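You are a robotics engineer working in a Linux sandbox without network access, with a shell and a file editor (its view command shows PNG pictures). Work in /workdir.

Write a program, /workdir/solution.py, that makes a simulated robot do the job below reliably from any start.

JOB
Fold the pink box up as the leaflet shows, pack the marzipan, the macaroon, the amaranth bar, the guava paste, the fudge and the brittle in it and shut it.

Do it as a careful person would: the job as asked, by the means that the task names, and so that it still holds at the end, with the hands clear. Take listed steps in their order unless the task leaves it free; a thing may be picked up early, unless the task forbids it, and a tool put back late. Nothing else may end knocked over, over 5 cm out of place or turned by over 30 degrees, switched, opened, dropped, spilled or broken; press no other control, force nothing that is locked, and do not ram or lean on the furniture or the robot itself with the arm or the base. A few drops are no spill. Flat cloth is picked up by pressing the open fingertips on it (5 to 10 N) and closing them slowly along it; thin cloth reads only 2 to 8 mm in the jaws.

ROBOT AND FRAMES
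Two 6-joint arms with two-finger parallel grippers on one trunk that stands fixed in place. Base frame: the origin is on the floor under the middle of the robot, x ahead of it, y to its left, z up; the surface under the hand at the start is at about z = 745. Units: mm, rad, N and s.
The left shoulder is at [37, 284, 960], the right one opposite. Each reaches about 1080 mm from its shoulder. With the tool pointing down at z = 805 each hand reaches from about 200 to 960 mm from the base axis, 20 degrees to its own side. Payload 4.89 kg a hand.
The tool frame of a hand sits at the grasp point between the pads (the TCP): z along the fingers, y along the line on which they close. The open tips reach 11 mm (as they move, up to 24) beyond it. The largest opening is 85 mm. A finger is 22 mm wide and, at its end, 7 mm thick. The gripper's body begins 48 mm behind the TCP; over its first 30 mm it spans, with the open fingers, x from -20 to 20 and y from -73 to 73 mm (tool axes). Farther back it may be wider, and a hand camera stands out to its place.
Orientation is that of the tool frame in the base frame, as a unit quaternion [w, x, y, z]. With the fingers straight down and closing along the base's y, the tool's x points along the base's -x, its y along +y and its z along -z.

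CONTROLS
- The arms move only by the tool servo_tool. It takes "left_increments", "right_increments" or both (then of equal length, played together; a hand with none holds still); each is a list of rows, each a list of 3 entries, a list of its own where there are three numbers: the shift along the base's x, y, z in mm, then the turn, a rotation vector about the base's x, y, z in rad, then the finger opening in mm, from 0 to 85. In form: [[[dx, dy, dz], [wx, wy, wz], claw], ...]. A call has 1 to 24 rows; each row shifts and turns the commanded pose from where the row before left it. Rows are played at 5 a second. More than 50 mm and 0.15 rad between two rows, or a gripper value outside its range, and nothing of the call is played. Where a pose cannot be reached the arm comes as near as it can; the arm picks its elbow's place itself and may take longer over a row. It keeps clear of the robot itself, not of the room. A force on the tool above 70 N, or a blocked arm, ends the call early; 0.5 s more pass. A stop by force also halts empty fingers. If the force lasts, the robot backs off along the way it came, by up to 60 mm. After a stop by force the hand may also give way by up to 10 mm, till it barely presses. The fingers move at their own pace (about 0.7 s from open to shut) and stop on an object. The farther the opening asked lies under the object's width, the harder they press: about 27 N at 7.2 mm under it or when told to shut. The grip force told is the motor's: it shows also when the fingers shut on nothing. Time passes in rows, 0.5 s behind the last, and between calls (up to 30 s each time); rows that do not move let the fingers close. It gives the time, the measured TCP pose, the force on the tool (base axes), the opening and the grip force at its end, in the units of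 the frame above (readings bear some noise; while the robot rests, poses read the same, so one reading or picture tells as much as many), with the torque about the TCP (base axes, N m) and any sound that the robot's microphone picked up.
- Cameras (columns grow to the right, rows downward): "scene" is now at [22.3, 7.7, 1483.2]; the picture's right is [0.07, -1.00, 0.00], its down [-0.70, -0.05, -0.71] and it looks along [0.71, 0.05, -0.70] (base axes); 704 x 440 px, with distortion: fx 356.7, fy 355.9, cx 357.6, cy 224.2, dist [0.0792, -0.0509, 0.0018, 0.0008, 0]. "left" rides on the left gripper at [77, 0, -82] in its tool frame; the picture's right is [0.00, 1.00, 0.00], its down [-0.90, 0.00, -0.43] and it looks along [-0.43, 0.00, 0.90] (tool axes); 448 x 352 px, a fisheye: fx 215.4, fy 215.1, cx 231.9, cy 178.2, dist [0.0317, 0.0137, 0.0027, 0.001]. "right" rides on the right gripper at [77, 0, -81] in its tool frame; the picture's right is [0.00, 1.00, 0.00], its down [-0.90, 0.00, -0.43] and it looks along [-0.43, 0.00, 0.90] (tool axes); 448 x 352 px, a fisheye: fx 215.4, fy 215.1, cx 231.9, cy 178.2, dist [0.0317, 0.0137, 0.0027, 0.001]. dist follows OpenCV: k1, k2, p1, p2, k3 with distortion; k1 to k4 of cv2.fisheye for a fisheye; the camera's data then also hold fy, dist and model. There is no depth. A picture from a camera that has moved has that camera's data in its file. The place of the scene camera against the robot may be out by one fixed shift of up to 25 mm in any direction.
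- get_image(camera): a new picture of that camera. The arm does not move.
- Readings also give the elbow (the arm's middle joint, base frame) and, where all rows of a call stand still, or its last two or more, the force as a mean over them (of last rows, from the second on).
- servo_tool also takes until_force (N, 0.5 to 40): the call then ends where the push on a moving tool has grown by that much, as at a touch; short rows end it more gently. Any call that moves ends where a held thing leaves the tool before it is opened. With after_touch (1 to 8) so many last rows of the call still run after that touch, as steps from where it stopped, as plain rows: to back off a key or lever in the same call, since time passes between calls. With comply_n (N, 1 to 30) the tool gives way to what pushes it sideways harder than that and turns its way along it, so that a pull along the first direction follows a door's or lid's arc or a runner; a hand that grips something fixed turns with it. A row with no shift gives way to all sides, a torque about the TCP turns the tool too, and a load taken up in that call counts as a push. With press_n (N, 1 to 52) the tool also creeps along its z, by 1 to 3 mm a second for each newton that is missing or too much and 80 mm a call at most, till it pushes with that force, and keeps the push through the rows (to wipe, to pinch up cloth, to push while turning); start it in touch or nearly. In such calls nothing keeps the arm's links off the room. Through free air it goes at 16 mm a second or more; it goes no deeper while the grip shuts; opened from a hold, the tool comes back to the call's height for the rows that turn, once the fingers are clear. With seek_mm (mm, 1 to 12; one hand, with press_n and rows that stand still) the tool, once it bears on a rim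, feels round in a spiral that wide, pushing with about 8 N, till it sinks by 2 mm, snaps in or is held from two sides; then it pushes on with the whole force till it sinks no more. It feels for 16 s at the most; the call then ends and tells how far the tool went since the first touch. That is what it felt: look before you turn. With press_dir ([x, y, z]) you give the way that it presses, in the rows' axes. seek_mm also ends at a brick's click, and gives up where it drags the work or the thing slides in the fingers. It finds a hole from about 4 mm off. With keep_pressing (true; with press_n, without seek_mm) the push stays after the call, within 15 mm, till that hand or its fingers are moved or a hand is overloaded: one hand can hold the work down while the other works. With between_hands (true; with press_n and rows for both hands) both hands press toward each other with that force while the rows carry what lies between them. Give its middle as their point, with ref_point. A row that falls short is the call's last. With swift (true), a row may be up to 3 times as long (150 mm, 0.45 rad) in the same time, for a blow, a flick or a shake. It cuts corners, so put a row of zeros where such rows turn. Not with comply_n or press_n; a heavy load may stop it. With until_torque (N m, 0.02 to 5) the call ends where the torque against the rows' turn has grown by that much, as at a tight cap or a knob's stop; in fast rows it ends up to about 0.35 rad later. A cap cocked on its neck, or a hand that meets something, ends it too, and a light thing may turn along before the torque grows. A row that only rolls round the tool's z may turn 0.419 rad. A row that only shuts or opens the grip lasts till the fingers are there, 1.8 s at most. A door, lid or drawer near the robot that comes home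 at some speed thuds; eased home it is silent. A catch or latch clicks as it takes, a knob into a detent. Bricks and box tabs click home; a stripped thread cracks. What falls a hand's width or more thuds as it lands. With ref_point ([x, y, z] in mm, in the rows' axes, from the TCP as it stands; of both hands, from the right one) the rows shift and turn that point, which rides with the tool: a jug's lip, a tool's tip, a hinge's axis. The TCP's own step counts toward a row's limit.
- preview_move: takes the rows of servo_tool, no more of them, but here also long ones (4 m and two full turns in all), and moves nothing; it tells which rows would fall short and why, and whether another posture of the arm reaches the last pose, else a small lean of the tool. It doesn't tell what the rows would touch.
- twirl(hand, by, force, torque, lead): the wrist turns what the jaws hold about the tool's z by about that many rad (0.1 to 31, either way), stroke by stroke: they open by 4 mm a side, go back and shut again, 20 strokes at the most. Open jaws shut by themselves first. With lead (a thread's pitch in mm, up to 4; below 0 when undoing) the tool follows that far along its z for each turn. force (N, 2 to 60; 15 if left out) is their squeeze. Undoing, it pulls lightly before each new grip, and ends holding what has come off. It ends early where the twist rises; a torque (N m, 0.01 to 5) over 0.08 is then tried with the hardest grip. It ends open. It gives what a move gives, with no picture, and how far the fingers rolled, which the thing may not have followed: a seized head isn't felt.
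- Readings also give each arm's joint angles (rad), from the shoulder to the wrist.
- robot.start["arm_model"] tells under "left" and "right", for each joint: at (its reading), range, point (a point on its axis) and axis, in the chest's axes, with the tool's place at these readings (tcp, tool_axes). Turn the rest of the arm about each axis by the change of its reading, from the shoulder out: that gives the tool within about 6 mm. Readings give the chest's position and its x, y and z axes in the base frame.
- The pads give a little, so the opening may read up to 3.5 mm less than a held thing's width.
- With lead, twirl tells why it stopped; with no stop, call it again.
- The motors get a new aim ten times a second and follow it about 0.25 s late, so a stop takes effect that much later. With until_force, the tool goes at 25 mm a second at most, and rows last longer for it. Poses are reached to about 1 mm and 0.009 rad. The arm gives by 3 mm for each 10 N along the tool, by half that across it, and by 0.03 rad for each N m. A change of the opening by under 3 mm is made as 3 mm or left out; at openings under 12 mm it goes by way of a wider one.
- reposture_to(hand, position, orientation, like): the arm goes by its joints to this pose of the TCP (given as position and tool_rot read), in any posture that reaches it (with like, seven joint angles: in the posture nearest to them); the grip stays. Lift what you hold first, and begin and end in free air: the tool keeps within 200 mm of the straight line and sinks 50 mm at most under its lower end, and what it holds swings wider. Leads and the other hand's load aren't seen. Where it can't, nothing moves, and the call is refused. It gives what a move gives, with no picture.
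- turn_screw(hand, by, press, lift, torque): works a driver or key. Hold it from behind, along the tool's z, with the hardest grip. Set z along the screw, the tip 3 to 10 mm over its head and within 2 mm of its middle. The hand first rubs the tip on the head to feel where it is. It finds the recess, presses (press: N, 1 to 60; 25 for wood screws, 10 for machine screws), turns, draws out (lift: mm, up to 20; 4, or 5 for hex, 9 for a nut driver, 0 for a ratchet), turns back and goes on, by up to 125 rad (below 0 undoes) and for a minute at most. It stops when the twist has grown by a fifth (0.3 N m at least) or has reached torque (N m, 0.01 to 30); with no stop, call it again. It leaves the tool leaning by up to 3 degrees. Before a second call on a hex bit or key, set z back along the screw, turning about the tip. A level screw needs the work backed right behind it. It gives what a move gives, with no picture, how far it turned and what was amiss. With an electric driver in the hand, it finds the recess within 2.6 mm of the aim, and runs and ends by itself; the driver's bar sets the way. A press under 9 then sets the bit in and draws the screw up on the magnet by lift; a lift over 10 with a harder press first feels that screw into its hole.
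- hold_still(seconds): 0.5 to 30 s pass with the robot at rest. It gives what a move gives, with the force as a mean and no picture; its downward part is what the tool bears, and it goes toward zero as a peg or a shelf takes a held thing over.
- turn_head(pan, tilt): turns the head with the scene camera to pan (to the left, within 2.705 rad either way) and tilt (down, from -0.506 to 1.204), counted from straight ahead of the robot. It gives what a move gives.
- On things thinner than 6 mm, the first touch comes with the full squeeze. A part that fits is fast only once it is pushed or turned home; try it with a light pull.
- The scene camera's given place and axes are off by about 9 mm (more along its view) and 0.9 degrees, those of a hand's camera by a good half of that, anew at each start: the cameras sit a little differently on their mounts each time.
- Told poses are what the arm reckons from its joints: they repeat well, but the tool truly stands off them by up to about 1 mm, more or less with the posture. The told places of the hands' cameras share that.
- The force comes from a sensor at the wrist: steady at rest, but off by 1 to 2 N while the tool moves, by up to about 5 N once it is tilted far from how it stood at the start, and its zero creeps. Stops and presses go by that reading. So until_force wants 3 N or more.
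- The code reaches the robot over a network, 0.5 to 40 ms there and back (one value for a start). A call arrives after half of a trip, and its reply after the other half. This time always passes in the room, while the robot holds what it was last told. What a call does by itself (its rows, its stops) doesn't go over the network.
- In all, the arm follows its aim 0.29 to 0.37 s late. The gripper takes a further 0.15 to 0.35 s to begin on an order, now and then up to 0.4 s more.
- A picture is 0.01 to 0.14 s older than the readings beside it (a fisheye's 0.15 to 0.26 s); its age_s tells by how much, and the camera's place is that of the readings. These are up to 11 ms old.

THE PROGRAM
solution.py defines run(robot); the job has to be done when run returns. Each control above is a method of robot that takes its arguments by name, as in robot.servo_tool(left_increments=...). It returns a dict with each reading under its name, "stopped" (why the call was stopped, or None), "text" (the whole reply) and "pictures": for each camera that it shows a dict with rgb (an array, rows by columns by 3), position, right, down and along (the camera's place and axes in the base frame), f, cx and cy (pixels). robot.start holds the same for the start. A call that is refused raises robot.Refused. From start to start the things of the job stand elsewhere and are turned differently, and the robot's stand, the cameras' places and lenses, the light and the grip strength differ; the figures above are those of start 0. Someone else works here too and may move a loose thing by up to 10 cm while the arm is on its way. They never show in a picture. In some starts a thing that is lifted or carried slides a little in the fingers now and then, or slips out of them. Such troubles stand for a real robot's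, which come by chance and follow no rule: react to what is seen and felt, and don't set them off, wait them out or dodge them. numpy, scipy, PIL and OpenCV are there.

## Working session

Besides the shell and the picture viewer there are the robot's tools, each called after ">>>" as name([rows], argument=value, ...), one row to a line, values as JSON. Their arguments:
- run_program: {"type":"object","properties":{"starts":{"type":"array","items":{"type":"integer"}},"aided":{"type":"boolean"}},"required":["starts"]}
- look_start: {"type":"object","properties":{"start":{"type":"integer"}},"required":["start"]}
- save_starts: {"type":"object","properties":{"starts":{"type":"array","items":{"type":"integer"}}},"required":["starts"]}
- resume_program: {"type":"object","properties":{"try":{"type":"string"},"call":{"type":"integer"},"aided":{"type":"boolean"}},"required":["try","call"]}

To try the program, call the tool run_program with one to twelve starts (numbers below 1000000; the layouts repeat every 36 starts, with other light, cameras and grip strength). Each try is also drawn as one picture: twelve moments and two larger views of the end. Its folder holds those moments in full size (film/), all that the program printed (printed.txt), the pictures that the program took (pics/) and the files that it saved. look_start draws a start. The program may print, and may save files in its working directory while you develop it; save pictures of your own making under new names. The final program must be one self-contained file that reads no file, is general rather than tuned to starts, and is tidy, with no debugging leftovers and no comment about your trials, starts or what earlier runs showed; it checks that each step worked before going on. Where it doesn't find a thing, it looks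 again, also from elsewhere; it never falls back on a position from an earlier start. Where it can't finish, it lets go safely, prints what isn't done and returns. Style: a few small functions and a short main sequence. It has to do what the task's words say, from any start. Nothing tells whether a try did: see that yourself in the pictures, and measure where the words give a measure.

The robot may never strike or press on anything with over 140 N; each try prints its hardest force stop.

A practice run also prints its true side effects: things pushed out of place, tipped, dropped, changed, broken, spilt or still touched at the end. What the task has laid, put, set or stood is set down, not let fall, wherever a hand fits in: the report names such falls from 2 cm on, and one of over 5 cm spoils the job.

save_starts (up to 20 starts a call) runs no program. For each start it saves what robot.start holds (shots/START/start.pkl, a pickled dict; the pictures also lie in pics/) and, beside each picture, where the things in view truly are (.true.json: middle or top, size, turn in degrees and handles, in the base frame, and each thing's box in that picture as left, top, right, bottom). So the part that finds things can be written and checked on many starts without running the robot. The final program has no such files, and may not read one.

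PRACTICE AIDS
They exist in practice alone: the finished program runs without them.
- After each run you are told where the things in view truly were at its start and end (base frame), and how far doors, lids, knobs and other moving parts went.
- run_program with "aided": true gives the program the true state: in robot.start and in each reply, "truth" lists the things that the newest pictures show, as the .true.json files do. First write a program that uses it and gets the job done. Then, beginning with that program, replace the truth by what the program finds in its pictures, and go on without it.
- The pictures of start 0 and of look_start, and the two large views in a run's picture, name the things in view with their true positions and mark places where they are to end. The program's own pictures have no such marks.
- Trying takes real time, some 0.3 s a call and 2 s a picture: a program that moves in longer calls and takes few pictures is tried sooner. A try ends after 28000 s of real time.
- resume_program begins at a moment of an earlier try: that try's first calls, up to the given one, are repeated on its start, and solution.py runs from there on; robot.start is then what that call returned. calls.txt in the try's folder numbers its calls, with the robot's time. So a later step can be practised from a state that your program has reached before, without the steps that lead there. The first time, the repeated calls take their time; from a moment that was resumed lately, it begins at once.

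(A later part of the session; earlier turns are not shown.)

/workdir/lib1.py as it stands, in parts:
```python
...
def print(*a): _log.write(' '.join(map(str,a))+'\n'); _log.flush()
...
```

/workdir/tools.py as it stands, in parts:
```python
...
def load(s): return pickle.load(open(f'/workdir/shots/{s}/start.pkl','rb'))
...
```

```bash
cd /workdir; ls; cat lib1.py
```

```text
L
exp.py
fake.py
geo.py
lib0.py
lib1.py
o1.py
pics
runs
shots
solution.py
start0
steps.py
tools.py
v.py
view
import numpy as np, cv2
from scipy.spatial.transform import Rotation as Rot
def quat2R(q): return Rot.from_quat([q[1],q[2],q[3],q[0]]).as_matrix()
def R2quat(R):
    x,y,z,w=Rot.from_matrix(R).as_quat(); return [w,x,y,z]
def rx(a): return Rot.from_euler('x',a,degrees=True).as_matrix()
def ry(a): return Rot.from_euler('y',a,degrees=True).as_matrix()
def rz(a): return Rot.from_euler('z',a,degrees=True).as_matrix()
def V(*a): return np.array(a,float)
sin=lambda a:np.sin(np.radians(a)); cos=lambda a:np.cos(np.radians(a))
DOWN=np.diag([-1.,1,-1])
H=('left','right')
_log=open('log.txt','w')
def print(*a): _log.write(' '.join(map(str,a))+'\n'); _log.flush()
def tiplen(g): return np.interp(g,[0,20,40,60,73,85],[24.1,24.3,22.6,19.1,15.6,11.2])
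class Bot:
    def __init__(s,robot):
        s.r=robot; s.n=0; s.last=robot.start; s.claw={h:min(85.,max(0,robot.start[h+'_finger_gap'])) for h in H}
        s.cmd={h:s.pose(h) for h in H}; s.o=V(0,0,0); s.B=np.eye(3); s.truth=robot.start.get('truth',[])
    def pose(s,h): return np.array(s.last[h+'_position'],float),quat2R(s.last[h+'_tool_rot'])
    def sync(s,h): s.cmd[h]=s.pose(h)
    def rows(s,h,way,step,turn):
        p,R=s.cmd[h]; c=s.claw[h]; out=[]
        for w in way:
            R2=s.B@w[1] if w[1] is not None else R
            c=w[2] if len(w)>2 and w[2] is not None else c
            pt=w[3] if len(w)>3 else V(0,0,tiplen(c))
            p2=s.o+s.B@np.array(w[0],float)-R2@pt if w[0] is not None else p
            rv=Rot.from_matrix(R2@R.T).as_rotvec()
            n=max(1,int(np.ceil(max(np.linalg.norm(p2-p)/step,np.linalg.norm(rv)/turn))))
            for k in range(1,n+1): out.append((p+(p2-p)*k/n,Rot.from_rotvec(rv*k/n).as_matrix()@R,c))
            p,R=p2,R2
        return out
    def move(s,ways,step=45.,turn=0.14,**kw):
        P={h:s.rows(h,w,step,turn) for h,w in ways.items()}
        n=max(len(v) for v in P.values())
        for h in P: P[h]+=[P[h][-1]]*(n-len(P[h]))
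        for i in range(0,n,24):
            a={}
            for h in P:
                p,R=s.cmd[h]; rows=[]
                for p2,R2,c in P[h][i:i+24]:
                    rows.append([(p2-p).tolist(),Rot.from_matrix(R2@R.T).as_rotvec().tolist(),float(c)]); p,R=p2,R2
                a[h+'_increments']=rows; s.cmd[h]=(p,R); s.claw[h]=c
            s.last=s.r.servo_tool(**a,**kw); s.truth=s.last.get('truth',[])
            if s.last['stopped']:
                if 'as was asked' not in s.last['stopped']: print('STOPPED',s.last['stopped'])
                for h in P: s.sync(h)
                break
            for h in P:
                p,R=s.pose(h); e=np.linalg.norm(p-s.cmd[h][0]); ea=Rot.from_matrix(R@s.cmd[h][1].T).magnitude()
                if i+24>=n and np.linalg.norm(s.last[h+'_force'])<2.5 and (e>1.6 or ea>0.02):
                    print('   resync',h,(s.B.T@(p-s.cmd[h][0])).round(1),round(ea,3)); s.sync(h)
            extra=[l for l in s.last['text'].split('\n') if not l.startswith(('t:','left','right','chest','head'))]
            if extra: print('   NOTE',extra)
        return s.last
    def go(s,h,*way,**kw): return s.move({h:way},**kw)
    def still(s,t=0.5): s.last=s.r.hold_still(seconds=t); s.truth=s.last.get('truth',[])
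    def pic(s,c):
        r=s.r.get_image(camera=c); s.truth=r.get('truth',[]); return r['pictures'][c]
    def tip(s,h):
        p,R=s.pose(h); return s.B.T@(p+R[:,2]*tiplen(s.last[h+'_finger_gap'])-s.o)
    def F(s,h): return s.B.T@np.array(s.last[h+'_force'])
    def frame(s):
        b=[t for t in s.truth if t['name']=='pink box'][0]
        s.o=V(b['centre'][0],b['centre'][1],745.); s.B=rz(b['yaw'])
    def show(s,tag='',h=None):
        r=s.last; o=f"{tag}"
        for k in H:
            if h in (None,k): o+=f" |{k[0]} {np.round(s.tip(k),1).tolist()} F{np.round(s.F(k),1).tolist()} g{r[k+'_finger_gap']:.0f}".replace(', ',' ')
        print(f"[{r['t']}]",o,angles(s.truth))
def angles(T):
    o=''
    for t in T:
        if t['name']=='pink box': o+=f"box {t['centre'][0]:.0f} {t['centre'][1]:.0f} y{t['yaw']:.0f} "+(f"z{t['centre'][2]} t{t['tilt']} " if t['tilt'] else '')
    for t in sorted(T,key=lambda t:t['name']):
        if 'now' in t and abs(t['now'])>0.5: o+=f"{''.join(w[0] for w in t['name'].split()[2:]) if t['name']!='pink box lid' else 'lid'}={t['now']:.0f} "
    return o
def hold(b,h,p,R,g=0,n=12):
    p=np.array(p,float)
    b.go(h,(p+[0,0,6],R,g),(p-[0,0,n/3.2],R,g),step=20)
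    b.go(h,*[(None,None)]*3,press_n=n,press_dir=[0,0,-1],keep_pressing=True)
def rel(b,h,d,g=None,**kw):
    p,R=b.cmd[h]; return b.go(h,(b.B.T@(p-b.o)+np.array(d,float),None,g,V(0,0,0)),**kw)
def unhold(b,h,up=80): rel(b,h,[0,0,up]); b.sync(h)
import os,re
VAR=int((re.findall(r'start(\d+)',os.getcwd()) or [0])[-1])//36
print(os.getcwd(),VAR)
def at(b,h,E):
    p,R=b.pose(h); return b.B.T@(p+R@E-b.o)
```

```bash
cd /workdir; cat steps.py; cat exp.py; cat fake.py; cat tools.py; cat v.py; cat L
```

```text
W=[(None,None)]*2
UP=V(0,0,1); EX=V(1,0,0); EY=V(0,1,0)
def pad(g,s): return V(0,s*g/2,tiplen(g))
def pressing(b,h,way,n,d,step=2.0,**kw):
    return b.go(h,*way,step=step,press_n=n,press_dir=(b.B@np.array(d,float)).tolist(),**kw)
def lift_edge(b,h,hinge,d,r,R,g,E,n,top,spiral=1.0,rise=6.):
    """returns hinge corrected by touch"""
    p=hinge-d*(r+7)-UP*0.7
    b.go(h,(p+UP*60,R,g,E),(p+UP*6,R,g,E),(p,R,g,E),*W,(p+d*5,R,g,E),(p+d*9,R,g,E))
    pressing(b,h,[(None,None)]*6,n,d); b.show('edge '+str(at(b,h,E).round(1)),h)
    e=at(b,h,E); f=-b.F(h)@d
    hinge=hinge+d*((e-hinge)@d+r-0.12*f)
    p0=p+d*9
    angs=np.linspace(0,top,int(np.radians(top)*r/rise)+1)[1:]
    b.go(h,*[(p0+d*(r-(r-spiral*a/top)*cos(a))+UP*(r-spiral*a/top)*sin(a),R,g,E) for a in angs],step=10); b.show('lifted '+str(at(b,h,E).round(1)),h)
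    rel(b,h,-d*22+UP*3); b.sync(h)
    return hinge
def side(b,s,Y=30,over=146,wait=20,n=16,rep=0):
    R=ry(5*s)@rz(-90)@DOWN; g=60; E=pad(g,s); d=-s*EX; hinge=V(s*91.5,Y,0)
    hinge=lift_edge(b,'left',hinge,d,47.8,R,g,E,n,48); print(hinge); b.show('released','left')
    way=[(hinge-d*(47.8*cos(a)+1.5*sin(a)-2.5)+UP*max(2,47.8*sin(a)-11),R,g,E) for a in np.arange(14,83,9.)]
    def P(a):
        g=np.interp(a,[88,120],[60,30]); return (hinge-d*(39*cos(a)+1.5*sin(a))+UP*(1.5+39*sin(a)-1.5*cos(a)),R,g,pad(g,s))
    b.go('left',(hinge-d*57+UP*25,R,g,E),(hinge-d*55+UP*2,R,g,E),*way,*[P(a) for a in np.linspace(88,over,8)],*W); b.show('over','left')
    for k in range(rep): b.go('left',P(over-15),P(over-30),P(over-45),P(over-30),P(over-15),P(over),*W)
    if wait: b.still(wait); b.show('held','left')
    b.go('left',*[P(a) for a in np.linspace(over,80,5)[1:]],(hinge-d*22+UP*40,R),(hinge-d*22+UP*75,R)); b.show('free','left')
def ear(b,h,sx,sy,R,gap=17,r=40,z=24):
    k=1 if (R[:,1]@EX)*sx<0 else -1      # the finger nearer the middle
    c=V(sx*93.5,sy*93.2,z); g=55
    def P(a):
        e=sy*cos(a)*EY-sx*sin(a)*EX; m=sx*cos(a)*EX+sy*sin(a)*EY
        off=1.5+11*abs(m@R[:,0])+3.5*abs(m@R[:,1])
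        return (c+e*r+m*off,R,g,V(0,k*(g/2+3.5),tiplen(g)))
    p=P(-25)
    def Q(g): return (V(sx*91.5,sy*(93.2-26),z),R,g,pad(g,-k))
    b.go(h,(p[0]+UP*50,*p[1:]),p,*[P(a) for a in np.linspace(-10,125,10)],Q(40),Q(30),Q(22),Q(gap),*W); b.show('ear over',h)
    q=Q(gap+8); b.go(h,q,q,(q[0]+UP*50,*q[1:])); b.show('ear free',h)
def chain(f1,f2,f3,r,off=1.5):
    """point on the inner wall's outer face, and its outward normal"""
    d=lambda a:V(0,-cos(a),sin(a)); n=lambda a:V(0,-sin(a),-cos(a))
    return V(0,-96.6,1.5)+d(f1)*50.2+d(f1+f2)*6.6+d(f1+f2+f3)*r+n(f1+f2+f3)*off
def push_down(b,h,n):
    rel(b,h,[0,0,-n/3.0],step=4)
    b.go(h,*[(None,None)]*3,press_n=n,press_dir=[0,0,-1],keep_pressing=True)
RS=rx(-15)@rz(-90)@DOWN
def grip_side(b):
    p=V(-91.5,35,16)
    b.go('left',(p+UP*60,RS,40),(p,RS,40)); b.go('left',(p,RS,0)); b.show('side grip','left')
    push_down(b,'left',18); b.show('side hold','left')
def front_up(b):
    h='right'; g=60; E=pad(g,-1); R=rx(25)@DOWN; c=V(-45,-96.6,0)
    b.go(h,(c-EY*116+UP*70,R,g,E),(c-EY*116+UP*50,R,g,E))
    rel(b,'left',[0,0,40],step=15); b.show('box lifted')
    b.go(h,(c-EY*116+UP*3,R,g,E),*W,(c-EY*92+UP*3,R,g,E),(c-EY*92+UP*8,R,g,E)); b.show('under',h)
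    rel(b,'left',[0,0,-34],step=15); push_down(b,'left',18); b.show('box down')
    def P(a): return (c+np.interp(a,[0,50,100],[92,86,80])*(UP*sin(a)-EY*cos(a))+EX*np.interp(a,[0,60],[0,45]),rx(np.interp(a,[30,90],[25,0]))@DOWN,g,E)
    b.go(h,*[P(a) for a in range(12,101,8)]); b.show('front up',h); c=V(0,-96.6,0)
    b.go(h,*[P(a) for a in (85,70,50)],(c-EY*100+UP*70,DOWN,g,E),(c-EY*110+UP*70,DOWN,g,E),(c-EY*110+UP*110,DOWN,g,E)); b.show('front rest',h)
    return c
def front_roll(b,c):
    h='right'; R=DOWN; g=50
    back=V(0,g/2+4,tiplen(g)); top=c+UP*51.7
    b.go(h,(c-EY*105+UP*110,R,g,back),(c-EY*100+UP*50,R,g,back),*[(c+82*(UP*sin(a)-EY*cos(a)),R,g,back) for a in np.arange(40,92,10.)])
    def P(t):
        y=(38*sin(t)-2*cos(t))+np.interp(t,[90,180],[0,4]); z=38*cos(t)+2*sin(t); gg=min(g,y+4) if t>=90 else g
        return (top+EY*y+UP*z,R,gg,V(0,gg/2+4*np.clip((120-t)/60,0,1),tiplen(gg)))
    for part in ((15,30,45),(60,75,90),(105,120),(135,150),(165,)):
        b.go(h,*[P(t) for t in part],*W); b.show(f'roll {part[-1]}',h)
    b.go(h,(c+UP*16+EY*3.3,R,0),*W,*W); b.show('squeezed',h)
    b.go(h,(c+UP*16+EY*3.3,R,30),*W,*W); b.show('free',h); b.pic(h)
    b.go(h,(c+UP*20+EY*3.3,R,30)); b.go(h,(c+UP*20+EY*3.3,R,0)); b.show('grip',h)
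BACK=V(0,96.6,1.5)
def lidframe(lam):
    bw=min(lam,90)
    return BACK+50.1*V(0,cos(bw),sin(bw)),V(0,cos(lam),sin(lam)),V(0,-sin(lam),cos(lam))
def lid_up(b):
    h='left'; R=ry(-50)@DOWN; c=V(-100,96.6,0)
    b.go(h,(V(-150,200,90),R,0),(V(-150,200,14),R,0))
    foot=V(0,-98,0); p,Rr=b.cmd['right']; E=Rr.T@(b.o+b.B@foot-p); R0=b.B.T@Rr
    b.go('right',(foot+UP*3,rx(14)@R0,0,E),turn=0.05); b.show('pitched')
    b.go(h,(c+EY*103+UP*14,R,0))
    b.go('right',(foot,R0,0,E),turn=0.05); push_down(b,'right',18); b.show('down')
    def P(a): return (c+103*(UP*sin(a)+EY*cos(a))+np.interp(a,[0,90],[-8,0])*EX,R,0)
    b.go(h,*[P(a) for a in range(14,92,7)],*W); b.show('lid up',h); b.still(3)
    b.go(h,*[P(a) for a in range(84,20,-9)],(V(-170,190,50),R,0),(V(-230,260,190),R,0)); b.pic('left'); b.show('lid rest',h)
def fold_frame(part,lam,rho,tau):
    """tool orientation, hinge point, outward, inner normal"""
    H_,u,n=lidframe(lam)
    if part: out=part*EX; axis=u; p=H_+out*87.1+u*150
    else: out=u; axis=-EX; p=H_+u*183
    t=cos(rho)*out-sin(rho)*n
    z=-(axis*cos(tau)+t*sin(tau)); x=t*cos(tau)-axis*sin(tau)
    if not part: x=-EX
    if part>0: x=-x
    return np.c_[x,np.cross(z,x),z],p,out,n
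def twist(b,part,rest,top=120):
    h='left'
    def P(psi,g,lam,lift=0):
        tau=np.interp(psi,[0,100],[10,32]) if part else 90
        R,p,out,n=fold_frame(part,lam,-psi,tau)
        return (p+(25 if part else 18)*(cos(psi)*out+sin(psi)*n)-(0 if not part else 5)*lidframe(lam)[1]-R[:,2]*lift,R,g,V(0,0,24))
    a0=0 if part else 12
    b.go(h,P(a0,80,rest,110),P(a0,80,rest)); b.go(h,P(a0,2,rest)); b.show('pinch',h)
    lam=lambda a:rest if part else rest-20*a/top
    b.go(h,*[P(a,2,lam(a)) for a in np.linspace(a0+8,top,15)],*W); b.show('twisted',h)
    b.go(h,*[P(a,8,lam(a*2-top)) for a in np.linspace(top-10,60,6)],P(60,40,rest),P(60,40,rest,100 if part else 60)); b.show('twist free',h)
def squeeze(b,part,rest,wait=4,last=4):
    h='left'; r=30
    def P(psi,lam,more=0,lift=0,back=0,g=None):
        rho=90-psi/2; R,p,out,n=fold_frame(part,lam,rho,30 if part else 90)
        k=1 if R[:,1]@(sin(rho)*out+cos(rho)*n)<0 else -1
        g=g if g is not None else 2*r*cos(psi/2)+3*sin(psi/2)+more
        return (p-r*out-(1.5+back)*n-R[:,2]*lift*0+lidframe(lam)[1]*lift,R,g,V(11*part,k*g/2,tiplen(g)))
    b.go(h,P(55,rest,25,110,30),P(55,rest,25,0,30),*[P(55,l,25) for l in np.linspace(rest,92,6)]); b.show('caught',h)
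    b.go(h,P(55,92,12),*[P(a,92) for a in range(55,171,10)],P(178,92,g=last),*W,*W); b.show('squeezed',h)
    b.still(wait)
    b.go(h,*[P(178,l,g=20) for l in np.linspace(92,rest-2,7)],P(178,rest-2,g=50),P(178,rest-2,g=50,lift=100)); b.pic('left'); b.show('squeeze free',h)
def lidangle(b,default):
    T={t['name']:t for t in b.truth}
    if 'pink box back wall' in T and 'pink box lid' in T: return T['pink box back wall']['now']+T['pink box lid']['now']
    return default
def run(robot):
    b=Bot(robot); b.frame()
    RH=rx(35)@rz(90)@DOWN; RR=rx(22)@rz(90)@DOWN
    b.move({'left':[([-100,60,120],rz(-90)@DOWN,60)],'right':[([0,-150,200],RH,0),([0,-10,50],RH,0)]})
    hold(b,'right',[0,-10,9],RH,0,35); b.show('hold')
    side(b,-1,wait=6,over=150); b.frame()
    side(b,1,wait=6,over=150); b.frame()
    ear(b,'left',1,1,rz(-90)@DOWN); ear(b,'left',-1,1,rz(-90)@DOWN)
    unhold(b,'right',100); b.go('right',([-60,-140,90],RR,55))
    grip_side(b); b.frame()
    ear(b,'right',1,-1,RR); ear(b,'right',-1,-1,RR)
    front_roll(b,front_up(b))
    b.go('left',(None,None,40),*W,*W); unhold(b,'left',70); b.frame()
    lid_up(b); b.frame()
    rest=lidangle(b,44); print('rest',rest)
    for part in (-1,1,0):
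        twist(b,part,rest); squeeze(b,part,rest); b.frame(); rest=lidangle(b,rest)
    b.pic('scene'); b.show('end')
"""offline stand-in: kinematics only"""
import numpy as np, pickle, json, copy, sys
from scipy.spatial.transform import Rotation as Rot
def rod(a,t):
    K=np.array([[0,-a[2],a[1]],[a[2],0,-a[0]],[-a[1],a[0],0]]); return np.eye(3)+np.sin(t)*K+(1-np.cos(t))*K@K
class Arm:
    def __init__(s,m,chest):
        k=[0,1,3,4,5,6]; s.q0=np.array(m['at'])[k]; s.rng=np.array(m['range'])[k]; s.P=np.array(m['point'])[k]+chest
        s.A=np.array(m['axis'])[k]; s.A/=np.linalg.norm(s.A,axis=1)[:,None]; s.tcp=np.array(m['tcp'])+chest; s.R=Rot.from_matrix(np.array(m['tool_axes']).T).as_matrix(); s.q=s.q0.copy()
    def fk(s,q):
        R=np.eye(3); t=np.zeros(3); P=[];A=[]
        for p,a,d in zip(s.P,s.A,q-s.q0):
            P.append(R@p+t); A.append(R@a); M=rod(a,d); t=t+R@(p-M@p); R=R@M
        return R@s.tcp+t,R@s.R,np.array(P),np.array(A)
    def ik(s,p,R):
        q=s.q.copy()
        for i in range(40):
            p1,R1,P,A=s.fk(q); e=np.r_[(p-p1)/300,Rot.from_matrix(R@R1.T).as_rotvec()]
            if np.abs(e).max()<2e-4: break
            J=np.r_[np.cross(A,p1-P).T/300,A.T]; d=np.linalg.solve(J.T@J+1e-3*np.eye(6),J.T@e); q=np.clip(q+d/max(1,np.abs(d).max()/0.3),*s.rng.T)
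        dq=np.abs(q-s.q).max(); s.q=q; return np.linalg.norm(e[:3])*300,np.linalg.norm(e[3:]),dq
    def balls(s,g):
        p,R,P,A=s.fk(s.q); L=[]
        for y in (-1,1):
            L+=[(p+R@[0,y*(g/2+5),z],12) for z in (12,-5)]+[(p+R@[0,y*(g/4+28),-35],18),(p+R@[0,y*50,-62],22)]
        L+=[(p+R@[0,0,z],r) for z,r in ((-65,25),(-100,42),(-140,45),(-180,45))]+[(p+R@[80,y,-93],22) for y in (-8,8)]+[(p+R@[-38,0,-95],22)]
        w=p-R[:,2]*242
        L+=[(w,52),((w+P[4])/2,52),(P[4],52),(P[3],55)]+[(P[3]+(P[2]-P[3])*k,48) for k in (.25,.5,.75,1)]
        return np.array([l[0] for l in L]),np.array([l[1] for l in L])
class Refused(Exception): pass
class Fake:
    Refused=Refused
    def __init__(s,start=0,box=None,say=print):
        s.st=pickle.load(open(f'/workdir/shots/{start}/start.pkl','rb')); s.say=say; s.n=0; s.t=0
        s.arm={h:Arm(s.st['arm_model'][h],np.array([0,0,960.])) for h in ('left','right')}
        s.cmd={h:s.arm[h].fk(s.arm[h].q)[:2] for h in s.arm}; s.g={h:85. for h in s.arm}
        s.truth=[t for t in json.load(open(f'/workdir/shots/{start}/pics/000_scene.true.json'))['things']]
        if box: s.truth[0]=dict(s.truth[0],centre=[box[0],box[1],746],yaw=box[2])
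        s.start=s.read()
    def read(s):
        r=dict(s.st,t=round(s.t,1),stopped=None,text='',truth=s.truth)
        for h,a in s.arm.items():
            p,R=a.fk(a.q)[:2]; x,y,z,w=Rot.from_matrix(R).as_quat()
            r.update({h+'_position':p.tolist(),h+'_tool_rot':[w,x,y,z],h+'_finger_gap':s.g[h],h+'_force':[0,0,0],h+'_joint angles':np.insert(a.q,2,0).tolist()})
        return r
    def servo_tool(s,left_increments=None,right_increments=None,**kw):
        s.n+=1; rows={h:r for h,r in (('left',left_increments),('right',right_increments)) if r}; n=len(next(iter(rows.values()))); bad=[]; gap=1e9; low=1e9; mdq=0; ext=0
        assert n<=24
        for i in range(n):
            for h,r in rows.items():
                d,w,g=r[i]; assert np.linalg.norm(d)<=50.01 and np.linalg.norm(w)<=0.1501 and 0<=g<=85,(r[i])
                p,R=s.cmd[h]; s.cmd[h]=(p+d,Rot.from_rotvec(w).as_matrix()@R); s.g[h]=g
                e,a,dq=s.arm[h].ik(*s.cmd[h]); mdq=max(mdq,dq)
                if e>1 or a>0.01: bad.append((h[0],i,round(e),round(a,2),s.arm[h].q.round(1).tolist()))
            (A,ra),(B,rb)=[s.arm[h].balls(s.g[h]) for h in s.arm]
            gap=min(gap,(np.linalg.norm(A[:,None]-B[None],axis=2)-ra[:,None]-rb[None]).min())
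            for h in rows:
                C,rc=s.arm[h].balls(s.g[h]); low=min(low,(C[:,2]-rc-745)[[2,3,6,7,*range(8,len(C))]].min()); ext=max(ext,(C[:,0]+rc).max())
        s.t+=n*0.2+0.5
        elbow=min(s.arm[h].q[2] for h in rows)
        if bad or gap<15 or low<12 or mdq>0.45 or elbow<0.4 or ext>990: s.say(f'   FAKE call {s.n} {list(rows)} gap {gap:.0f} low {low:.0f} dq {mdq:.2f} elbow {elbow:.2f} xmax {ext:.0f}',len(bad),bad[:1],max(bad,key=lambda b:b[2]+300*b[3])[:4] if bad else '')
        return s.read()
    def hold_still(s,seconds): s.t+=seconds; return s.read()
    def get_image(s,camera): return dict(pictures=s.st['pictures'],truth=s.truth)
if __name__=='__main__':
    import os,builtins; src=open('/workdir/solution.py').read(); os.chdir('/tmp'); G={}; exec(src,G)
    G['print']=lambda *a:None
    G['Bot'].show=lambda s,tag='',h=None:builtins.print(tag.split('[')[0],end='; ')
    f=Fake(0,[float(x) for x in sys.argv[1:4]] or None,lambda *a:builtins.print('\n',*a)); G['run'](f); builtins.print('\ntime',f.t)
import numpy as np, pickle, json, cv2
from PIL import Image, ImageDraw
def load(s): return pickle.load(open(f'/workdir/shots/{s}/start.pkl','rb'))
def truth(s,c='scene'): return json.load(open(f'/workdir/shots/{s}/pics/000_{c}.true.json'))['things']
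def sheet(ims,cols,path,labels=None):
    h=max(i.shape[0] for i in ims); w=max(i.shape[1] for i in ims)
    rows=(len(ims)+cols-1)//cols
    out=np.zeros((rows*h,cols*w,3),np.uint8)
    for k,i in enumerate(ims):
        r,c=divmod(k,cols); out[r*h:r*h+i.shape[0],c*w:c*w+i.shape[1]]=i
        if labels: cv2.putText(out,str(labels[k]),(c*w+4,r*h+16),cv2.FONT_HERSHEY_SIMPLEX,0.55,(255,255,0),2)
    Image.fromarray(out).save(path)
def up(i,k): return cv2.resize(i,None,fx=k,fy=k,interpolation=cv2.INTER_CUBIC)
def rays(p,uv):
    uv=np.asarray(uv,float).reshape(-1,1,2)
    K=np.array([[p['f'],0,p['cx']],[0,p['fy'],p['cy']],[0,0,1.]])
    d=np.array(p['dist'],float)
    n=(cv2.fisheye.undistortPoints(uv,K,d) if p['model']=='fisheye' else cv2.undistortPoints(uv,K,d)).reshape(-1,2)
    R=np.array([p['right'],p['down'],p['along']])
    return np.c_[n,np.ones(len(n))]@R
def onplane(p,uv,z):
    r=rays(p,uv); o=np.array(p['position'])
    return o+r*((z-o[2])/r[:,2])[:,None]
def project(p,X):
    X=np.asarray(X,float); sh=X.shape[:-1]
    R=np.array([p['right'],p['down'],p['along']])
    c=(X.reshape(-1,3)-np.array(p['position']))@R.T
    d=p['dist']
    if p['model']=='fisheye':
        r=np.hypot(c[:,0],c[:,1])+1e-9; th=np.arctan2(r,c[:,2]); t2=th*th
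        td=th*(1+t2*(d[0]+t2*(d[1]+t2*(d[2]+t2*d[3]))))
        x,y=c[:,0]/r*td,c[:,1]/r*td
    else:
        z=np.maximum(c[:,2],1e-3)
        a,b=c[:,0]/z,c[:,1]/z; r2=np.minimum(a*a+b*b,2.5)
        k=1+r2*(d[0]+r2*(d[1]+r2*d[4]))
        x=a*k+2*d[2]*a*b+d[3]*(r2+2*a*a); y=b*k+d[2]*(r2+2*b*b)+2*d[3]*a*b
    return np.c_[p['f']*x+p['cx'],p['fy']*y+p['cy']].reshape(*sh,2)
def ortho(p,o,ex,ey,w,h,s=1.0):
    """picture of plane o + u ex + v ey, s px per mm"""
    u,v=np.meshgrid(np.arange(int(w*s))/s,np.arange(int(h*s))/s)
    X=np.array(o)+u[...,None]*np.array(ex)+v[...,None]*np.array(ey)
    uv=project(p,X).astype(np.float32)
    return cv2.remap(p['rgb'],uv[...,0],uv[...,1],cv2.INTER_CUBIC)
def loadpic(path):
    p=json.load(open(path.replace('.png','.json'))); p['rgb']=np.array(Image.open(path).convert('RGB')); return p
import sys,glob
from tools import *
# usage: v.py run [pattern] [scale] [cols] [start:stop]
d=sorted(glob.glob(f'/workdir/runs/{sys.argv[1]}*'))[0]
pat=sys.argv[2] if len(sys.argv)>2 else ''
k=float(sys.argv[3]) if len(sys.argv)>3 else 1
cols=int(sys.argv[4]) if len(sys.argv)>4 else 3
f=[x for x in sorted(glob.glob(d+'/pics/*.png'),key=lambda x:int(x.split('/')[-1].split('_')[0])) if pat in x.split('/')[-1] and '/000_' not in x]
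if len(sys.argv)>5: f=eval('f['+sys.argv[5]+']')
ims=[]
for x in f:
    i=np.array(Image.open(x).convert('RGB'))
    if 'scene' in x: i=up(i[100:320,200:480],1.6)
    else: i=i[::-1,::-1].copy()
    ims.append(up(i,k))
sheet(ims,cols,'/workdir/view/a.png',[x.split('/')[-1][:-4] for x in f])
#!/bin/bash
# L [run] : print log of the newest (or given) run
d=$(ls -d /workdir/runs/${1}* | sort -V | tail -1); f=$(find $d -name log.txt | head -1); cat $f; tail -5 $d/printed.txt
```

```bash
cd /workdir; ls runs; ls start0 start0/pics view; cat start0/pics/000_scene.true.json 2>/dev/null | head -100; cat shots/0/pics/000_scene.true.json | python3 -c "
import json,sys
d=json.load(sys.stdin)
for k,v in d.items():
    if k!='things': print(k,v)
for t in d['things']: print(t)
"
```

```text
003_start3
004_start0
005_start0
006_start0
007_start0
008_start0
009_start0
010_start0
011_start0
012_start0
013_start0
014_start0
015_start0
016_start0
016_start36
016_start72
017_start72
018_start72
start0:
pics

start0/pics:
000_left.json
000_left.png
000_right.json
000_right.png
000_scene.json
000_scene.png

view:
a.png
b.png
c.png
time_s 0.0
{'name': 'pink box', 'centre': [745.0, 204.0, 746.0], 'size': [183.0, 193.0, 3.0], 'yaw': -7.0, 'tilt': 0, 'foot_top_z': [745.0, 748.0], 'box': [266, 203, 350, 258]}
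{'name': 'marzipan', 'centre': [713.0, -93.0, 762.0], 'size': [43.0, 43.0, 17.0], 'yaw': 10.0, 'tilt': 0, 'foot_top_z': [754.0, 771.0], 'box': [407, 231, 423, 247]}
{'name': 'pink box inside', 'top': [746.0, 206.0, 748.0], 'size': [156.0, 156.0], 'yaw': -7.0}
{'name': 'macaroon', 'centre': [720.0, -164.0, 764.0], 'size': [43.0, 43.0, 20.0], 'yaw': 3.0, 'tilt': 0, 'foot_top_z': [754.0, 774.0], 'box': [433, 232, 450, 246]}
{'name': 'amaranth bar', 'centre': [791.0, -85.0, 763.0], 'size': [50.0, 34.0, 18.0], 'yaw': 12.0, 'tilt': 0, 'foot_top_z': [754.0, 772.0], 'box': [404, 211, 420, 227]}
{'name': 'guava paste', 'centre': [798.0, -157.0, 763.0], 'size': [42.0, 32.0, 19.0], 'yaw': 10.0, 'tilt': 0, 'foot_top_z': [754.0, 773.0], 'box': [430, 212, 445, 226]}
{'name': 'fudge', 'centre': [868.0, -77.0, 763.0], 'size': [52.0, 28.0, 19.0], 'yaw': 3.0, 'tilt': 0, 'foot_top_z': [754.0, 773.0], 'box': [403, 194, 414, 210]}
{'name': 'brittle', 'centre': [875.0, -149.0, 762.0], 'size': [50.0, 32.0, 17.0], 'yaw': 12.0, 'tilt': 0, 'foot_top_z': [754.0, 771.0], 'box': [425, 194, 440, 209]}
{'name': 'pink box left side', 'centre': [630.0, 218.0, 746.0], 'moves': 'turns', 'axis': [0.12, 0.99, 0.0], 'pivot': [655.0, 215.0, 746.0], 'now': 0.0, 'shut_open': [90.0, 0.0], 'box': [261, 246, 335, 272]}
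{'name': 'pink box left front ear', 'centre': [615.0, 96.0, 746.0], 'handles': [[623.0, 72.0, 746.0]], 'moves': 'turns', 'axis': [-0.99, 0.12, 0.0], 'pivot': [618.0, 125.0, 746.0], 'now': -0.0, 'shut_open': [90.0, 0.0], 'box': [330, 257, 356, 274]}
{'name': 'pink box front wall', 'centre': [731.0, 83.0, 746.0], 'moves': 'turns', 'axis': [-0.99, 0.12, 0.0], 'pivot': [734.0, 108.0, 746.0], 'now': -0.0, 'shut_open': [90.0, 0.0], 'box': [336, 211, 367, 261]}
{'name': 'pink box left back ear', 'centre': [644.0, 338.0, 746.0], 'handles': [[657.0, 358.0, 746.0]], 'moves': 'turns', 'axis': [0.99, -0.12, 0.0], 'pivot': [640.0, 310.0, 746.0], 'now': 0.0, 'shut_open': [90.0, 0.0], 'box': [243, 244, 267, 260]}
{'name': 'pink box wall top', 'centre': [728.0, 55.0, 746.0], 'moves': 'turns', 'axis': [-0.99, 0.12, 0.0], 'pivot': [728.0, 58.0, 746.0], 'now': -0.0, 'shut_open': [90.0, 0.0], 'box': [354, 215, 369, 260]}
{'name': 'pink box inner wall', 'centre': [724.0, 27.0, 746.0], 'handles': [[722.0, 11.0, 746.0]], 'moves': 'turns', 'axis': [-0.99, 0.12, 0.0], 'pivot': [727.0, 52.0, 746.0], 'now': 0.0, 'shut_open': [90.0, 0.0], 'box': [357, 215, 384, 261]}
{'name': 'pink box back wall', 'centre': [760.0, 325.0, 746.0], 'moves': 'turns', 'axis': [0.99, -0.12, 0.0], 'pivot': [757.0, 300.0, 746.0], 'now': -0.0, 'shut_open': [90.0, 0.0], 'box': [249, 201, 289, 246]}
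{'name': 'pink box right side', 'centre': [861.0, 190.0, 746.0], 'moves': 'turns', 'axis': [-0.12, -0.99, 0.0], 'pivot': [836.0, 193.0, 746.0], 'now': 0.0, 'shut_open': [90.0, 0.0], 'box': [290, 193, 353, 211]}
```

View /workdir/start0/pics/000_scene.png

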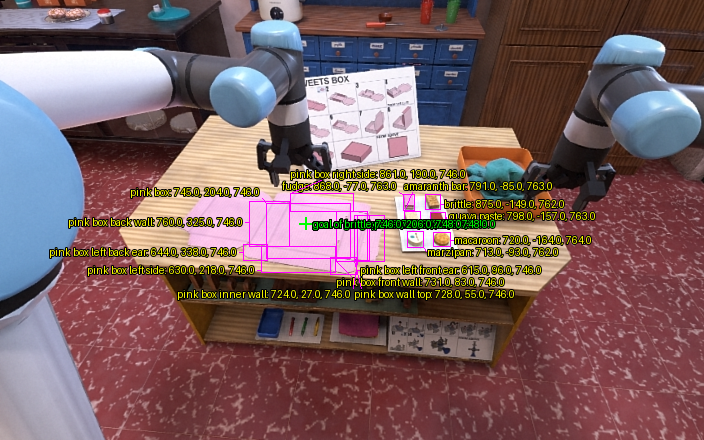

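```bash
cd /workdir; ls runs/003_start3 runs/003_start3/pics runs/018_start72 runs/018_start72/pics runs/018_start72/film; ./L 018 | cut -c1-260
```

```text
runs/003_start3:
calls.txt
film
film.png
pics
printed.txt
solution.py

runs/003_start3/pics:
000_left.json
000_left.png
000_right.json
000_right.png
000_scene.json
000_scene.png
002_left.json
002_left.png
004_left.json
004_left.png
006_left.json
006_left.png
009_left.json
009_left.png
011_left.json
011_left.png
013_left.json
013_left.png
015_left.json
015_left.png
019_left.json
019_left.png
021_left.json
021_left.png
024_left.json
024_left.png
026_left.json
026_left.png
028_left.json
028_left.png
029_scene.json
029_scene.png

runs/018_start72:
calls.txt
film
film.png
log.txt
pics
printed.txt
solution.py

runs/018_start72/film:
00_95s.png
01_106s.png
02_114s.png
03_130s.png
04_145s.png
05_155s.png
06_177s.png
07_187s.png
08_210s.png
09_238s.png
10_255s.png
11_260s.png

runs/018_start72/pics:
078_left.json
078_left.png
092_left.json
092_left.png
109_left.json
109_left.png
121_left.json
121_left.png
122_scene.json
122_scene.png
/workdir/runs/018_start72 2
[102.4] edge [ 5.000e-01 -1.976e+02  1.000e-01] |r [0.6 -167.8 3.2] F[-1.8 -14.6 5.2] g64 box 750 205 y-8 lbe=83 lfe=87 rbe=84 rfe=86 
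[105.0] lifted [   0.6 -174.7   42.7] |r [0.6 -144.9 45.5] F[0.2 -10.6 8.6] g62 box 750 206 y-8 iw=43 lbe=83 lfe=87 rbe=84 rfe=86 wt=15 
   resync right [-0.8  4.5 -0.6] 0.005
[111.5] front up |r [0.7 -36.5 76.9] F[0.3 -2.9 3.8] g60 box 750 206 y-8 fw=91 iw=37 lbe=83 lfe=98 rbe=84 rfe=97 wt=15 
STOPPED stopped in row 20 (right hand): the held thing left the tool; the commanded pose is now the measured one
[119.9] roll |r [0.3 -76.7 42.2] F[-1.5 -0.9 3.8] g43 box 751 206 y-8 fw=89 iw=97 lbe=83 lfe=90 rbe=84 rfe=90 wt=19 
[123.2] squeezed |r [0.5 -86.3 43.2] F[0.8 13.7 17.0] g21 box 751 205 y-8 fw=89 iw=113 lbe=83 lfe=90 rbe=84 rfe=90 wt=20 
[124.4] down 22 |r [0.4 -87.3 40.9] F[-5.4 5.4 33.5] g19 box 751 205 y-8 fw=90 iw=116 lbe=83 lfe=90 rbe=84 rfe=90 wt=25 
[125.7] down 12 |r [0.9 -87.9 36.0] F[-5.7 2.6 41.2] g17 box 751 205 y-8 fw=90 iw=116 lbe=83 lfe=90 rbe=84 rfe=90 wt=37 
STOPPED stopped in row 2 (right hand): the held thing left the tool; the commanded pose is now the measured one
[127.2] down 4 |r [-0.4 -91.7 5.9] F[-0.0 -3.5 -0.1] g9 box 751 205 y-8 fw=91 iw=122 lbe=83 lfe=90 rbe=84 rfe=90 wt=58 
[129.2] free |r [0.2 -92.7 80.0] F[0.1 0.0 0.1] g30 box 751 205 y-8 fw=51 iw=69 lbe=83 lfe=87 rbe=84 rfe=86 wt=27 
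   resync left [ -1.1  -0.8 -12.9] 0.003
[137.7] hold |l [-2.6 328.7 121.4] F[0.1 0.1 0.1] g60 |r [0.9 -9.9 9.5] F[-6.0 -5.3 34.1] g0 box 751 205 y-8 fw=51 iw=68 lfe=87 ls=82 rbe=84 rfe=86 rs=81 wt=27 
[142.0] edge [-3.000e-01  3.693e+02  1.800e+00] |l [-0.4 339.5 4.9] F[-0.3 15.8 0.1] g63 box 752 205 y-8 fw=51 iw=68 lfe=87 ls=82 lf=2 rfe=86 rs=81 
[143.7] lifted [ -0.4 355.9  30.4] |l [-0.3 326.0 33.3] F[-0.4 9.8 5.3] g62 box 752 205 y-8 fw=51 iw=68 lfe=87 ls=82 lf=48 rfe=86 rs=81 
   resync left [ 0.4 -5.5  0.7] 0.004
[145.4] flap set |l [0.4 343.7 32.2] F[-0.0 -0.6 0.5] g60 box 752 205 y-8 fw=51 iw=68 lfe=87 ls=82 lf=19 rfe=86 rs=81 wt=27 
[147.6] under |l [-0.2 334.9 17.7] F[-1.2 0.2 0.9] g61 box 752 205 y-8 fw=51 iw=68 lfe=87 ls=82 lf=22 rfe=86 rs=81 wt=27 
[149.8] lid 45 |l [-0.4 251.4 193.3] F[0.2 -0.9 0.3] g61 box 752 205 y-8 fw=51 iw=68 lfe=87 ls=82 lf=25 rfe=86 rs=81 wt=27 
[152.3] lid up |l [-0.1 20.5 243.4] F[0.5 0.6 0.8] g60 box 752 205 y-8 fw=51 iw=68 lfe=87 ls=81 lf=23 rfe=86 rs=80 wt=27 
[155.8] lid rest |l [-0.6 366.4 189.7] F[-0.5 -2.5 0.7] g60 box 752 205 y-8 fw=51 iw=68 lfe=87 ls=81 lf=21 rfe=86 rs=80 wt=27 
rest 44
[159.5] pinch |l [-113.4 239.9 138.3] F[-5.1 1.6 4.8] g2 box 752 205 y-8 fw=51 iw=68 lfe=87 llw=5 ls=81 rfe=86 rs=80 wt=27 
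[166.8] twisted |l [-74.9 222.1 152.0] F[0.2 -1.0 1.2] g2 box 753 206 y-8 fw=51 iw=68 lfe=87 llw=1 ls=81 rfe=86 rs=80 wt=27 
[171.3] twist free |l [-119.8 266.0 241.4] F[-0.2 -2.4 0.0] g40 box 753 206 y-8 fw=51 iw=68 lfe=87 ls=81 rbe=84 rfe=86 rs=80 wt=27 
[178.7] caught |l [-96.6 83.5 196.0] F[-0.5 -2.1 -0.3] g80 box 753 206 y-8 fw=51 iw=68 lfe=87 ls=81 rbe=84 rfe=86 rs=80 wt=27 
[182.9] squeezed |l [-66.2 92.2 195.4] F[-0.7 -1.0 -0.4] g5 box 753 206 y-8 fw=51 iw=68 lfe=87 ls=81 rbe=84 rfe=86 rs=80 wt=27 
[191.5] squeeze free |l [-66.9 300.7 216.1] F[-1.0 -3.8 -0.5] g50 box 753 206 y-8 fw=51 iw=68 lfe=87 ls=81 rbe=84 rfe=86 rs=80 wt=27 
[198.0] pinch |l [36.6 248.8 167.2] F[-0.2 -4.5 1.0] g2 box 754 206 y-8 fw=51 iw=68 lfe=87 ls=81 lf=20 rfe=86 rs=80 wt=27 
[200.1] twisted |l [35.2 244.2 169.2] F[-0.2 -4.2 1.0] g2 box 754 206 y-8 fw=51 iw=68 lfe=87 ls=81 lf=20 rfe=86 rs=80 wt=27 
[204.5] twist free |l [98.8 292.4 258.2] F[-0.6 -5.1 0.8] g40 box 754 206 y-8 fw=51 iw=68 lfe=87 ls=81 rbe=84 rfe=86 rs=80 wt=27 
   resync left [-32.6  36.4   5.5] 3.056
[211.8] caught |l [67.7 129.8 200.8] F[1.0 1.8 -0.1] g80 box 754 206 y-8 fw=51 iw=68 lfe=87 ls=81 rbe=84 rfe=86 rs=80 wt=27 
   resync left [-14.1  20.   -1.7] 1.93
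[217.7] squeezed |l [64.7 121.9 193.8] F[1.0 1.6 0.4] g3 box 754 206 y-8 fw=51 iw=68 lfe=87 ls=81 rbe=84 rfe=86 rs=80 wt=27 
   resync left [ -10.9 -156.5   19.6] 1.126
[226.4] squeeze free |l [59.1 162.1 228.7] F[1.6 1.0 0.9] g50 box 754 206 y-8 fw=51 iw=68 lfe=87 ls=81 rbe=84 rfe=86 rs=80 wt=27 
[233.6] pinch |l [1.3 274.0 178.3] F[0.2 -2.7 0.4] g2 box 754 206 y-8 fw=51 iw=68 lfe=87 ls=81 lf=20 rfe=86 rs=80 wt=27 
[237.7] twisted |l [1.2 295.3 107.5] F[1.7 2.4 0.9] g2 box 754 206 y-8 fw=51 iw=68 lfe=87 ls=81 lid=13 lf=20 rfe=86 rs=80 
[240.9] twist free |l [0.4 244.9 240.6] F[0.7 0.6 -0.4] g40 box 754 206 y-8 fw=51 iw=68 lfe=87 ls=81 rbe=84 rfe=86 rs=80 wt=27 
[245.9] caught |l [-0.2 205.8 253.5] F[0.1 -3.2 0.4] g80 box 754 206 y-8 fw=51 iw=68 lfe=87 ls=81 rbe=84 rfe=86 rs=80 wt=27 
   resync left [ -0.4 130.5  17.7] 0.259
[250.2] squeezed |l [-0.3 227.4 223.2] F[0.4 0.8 0.2] g4 box 754 206 y-8 fw=51 iw=68 lfe=87 ls=81 rbe=84 rfe=86 rs=80 wt=27 
[260.2] squeeze free |l [0.3 305.3 222.4] F[0.2 -3.8 0.3] g50 box 754 206 y-8 fw=51 iw=68 lfe=87 ls=81 rbe=84 rfe=86 rs=80 wt=27 
[260.2] end |l [0.3 305.3 222.4] F[0.2 -3.8 0.3] g50 |r [0.3 -10.0 9.6] F[-0.4 -1.6 34.3] g0 box 754 206 y-8 fw=51 iw=68 lbe=83 lfe=87 ls=81 rbe=84 rfe=86 rs=80 wt=27 
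```

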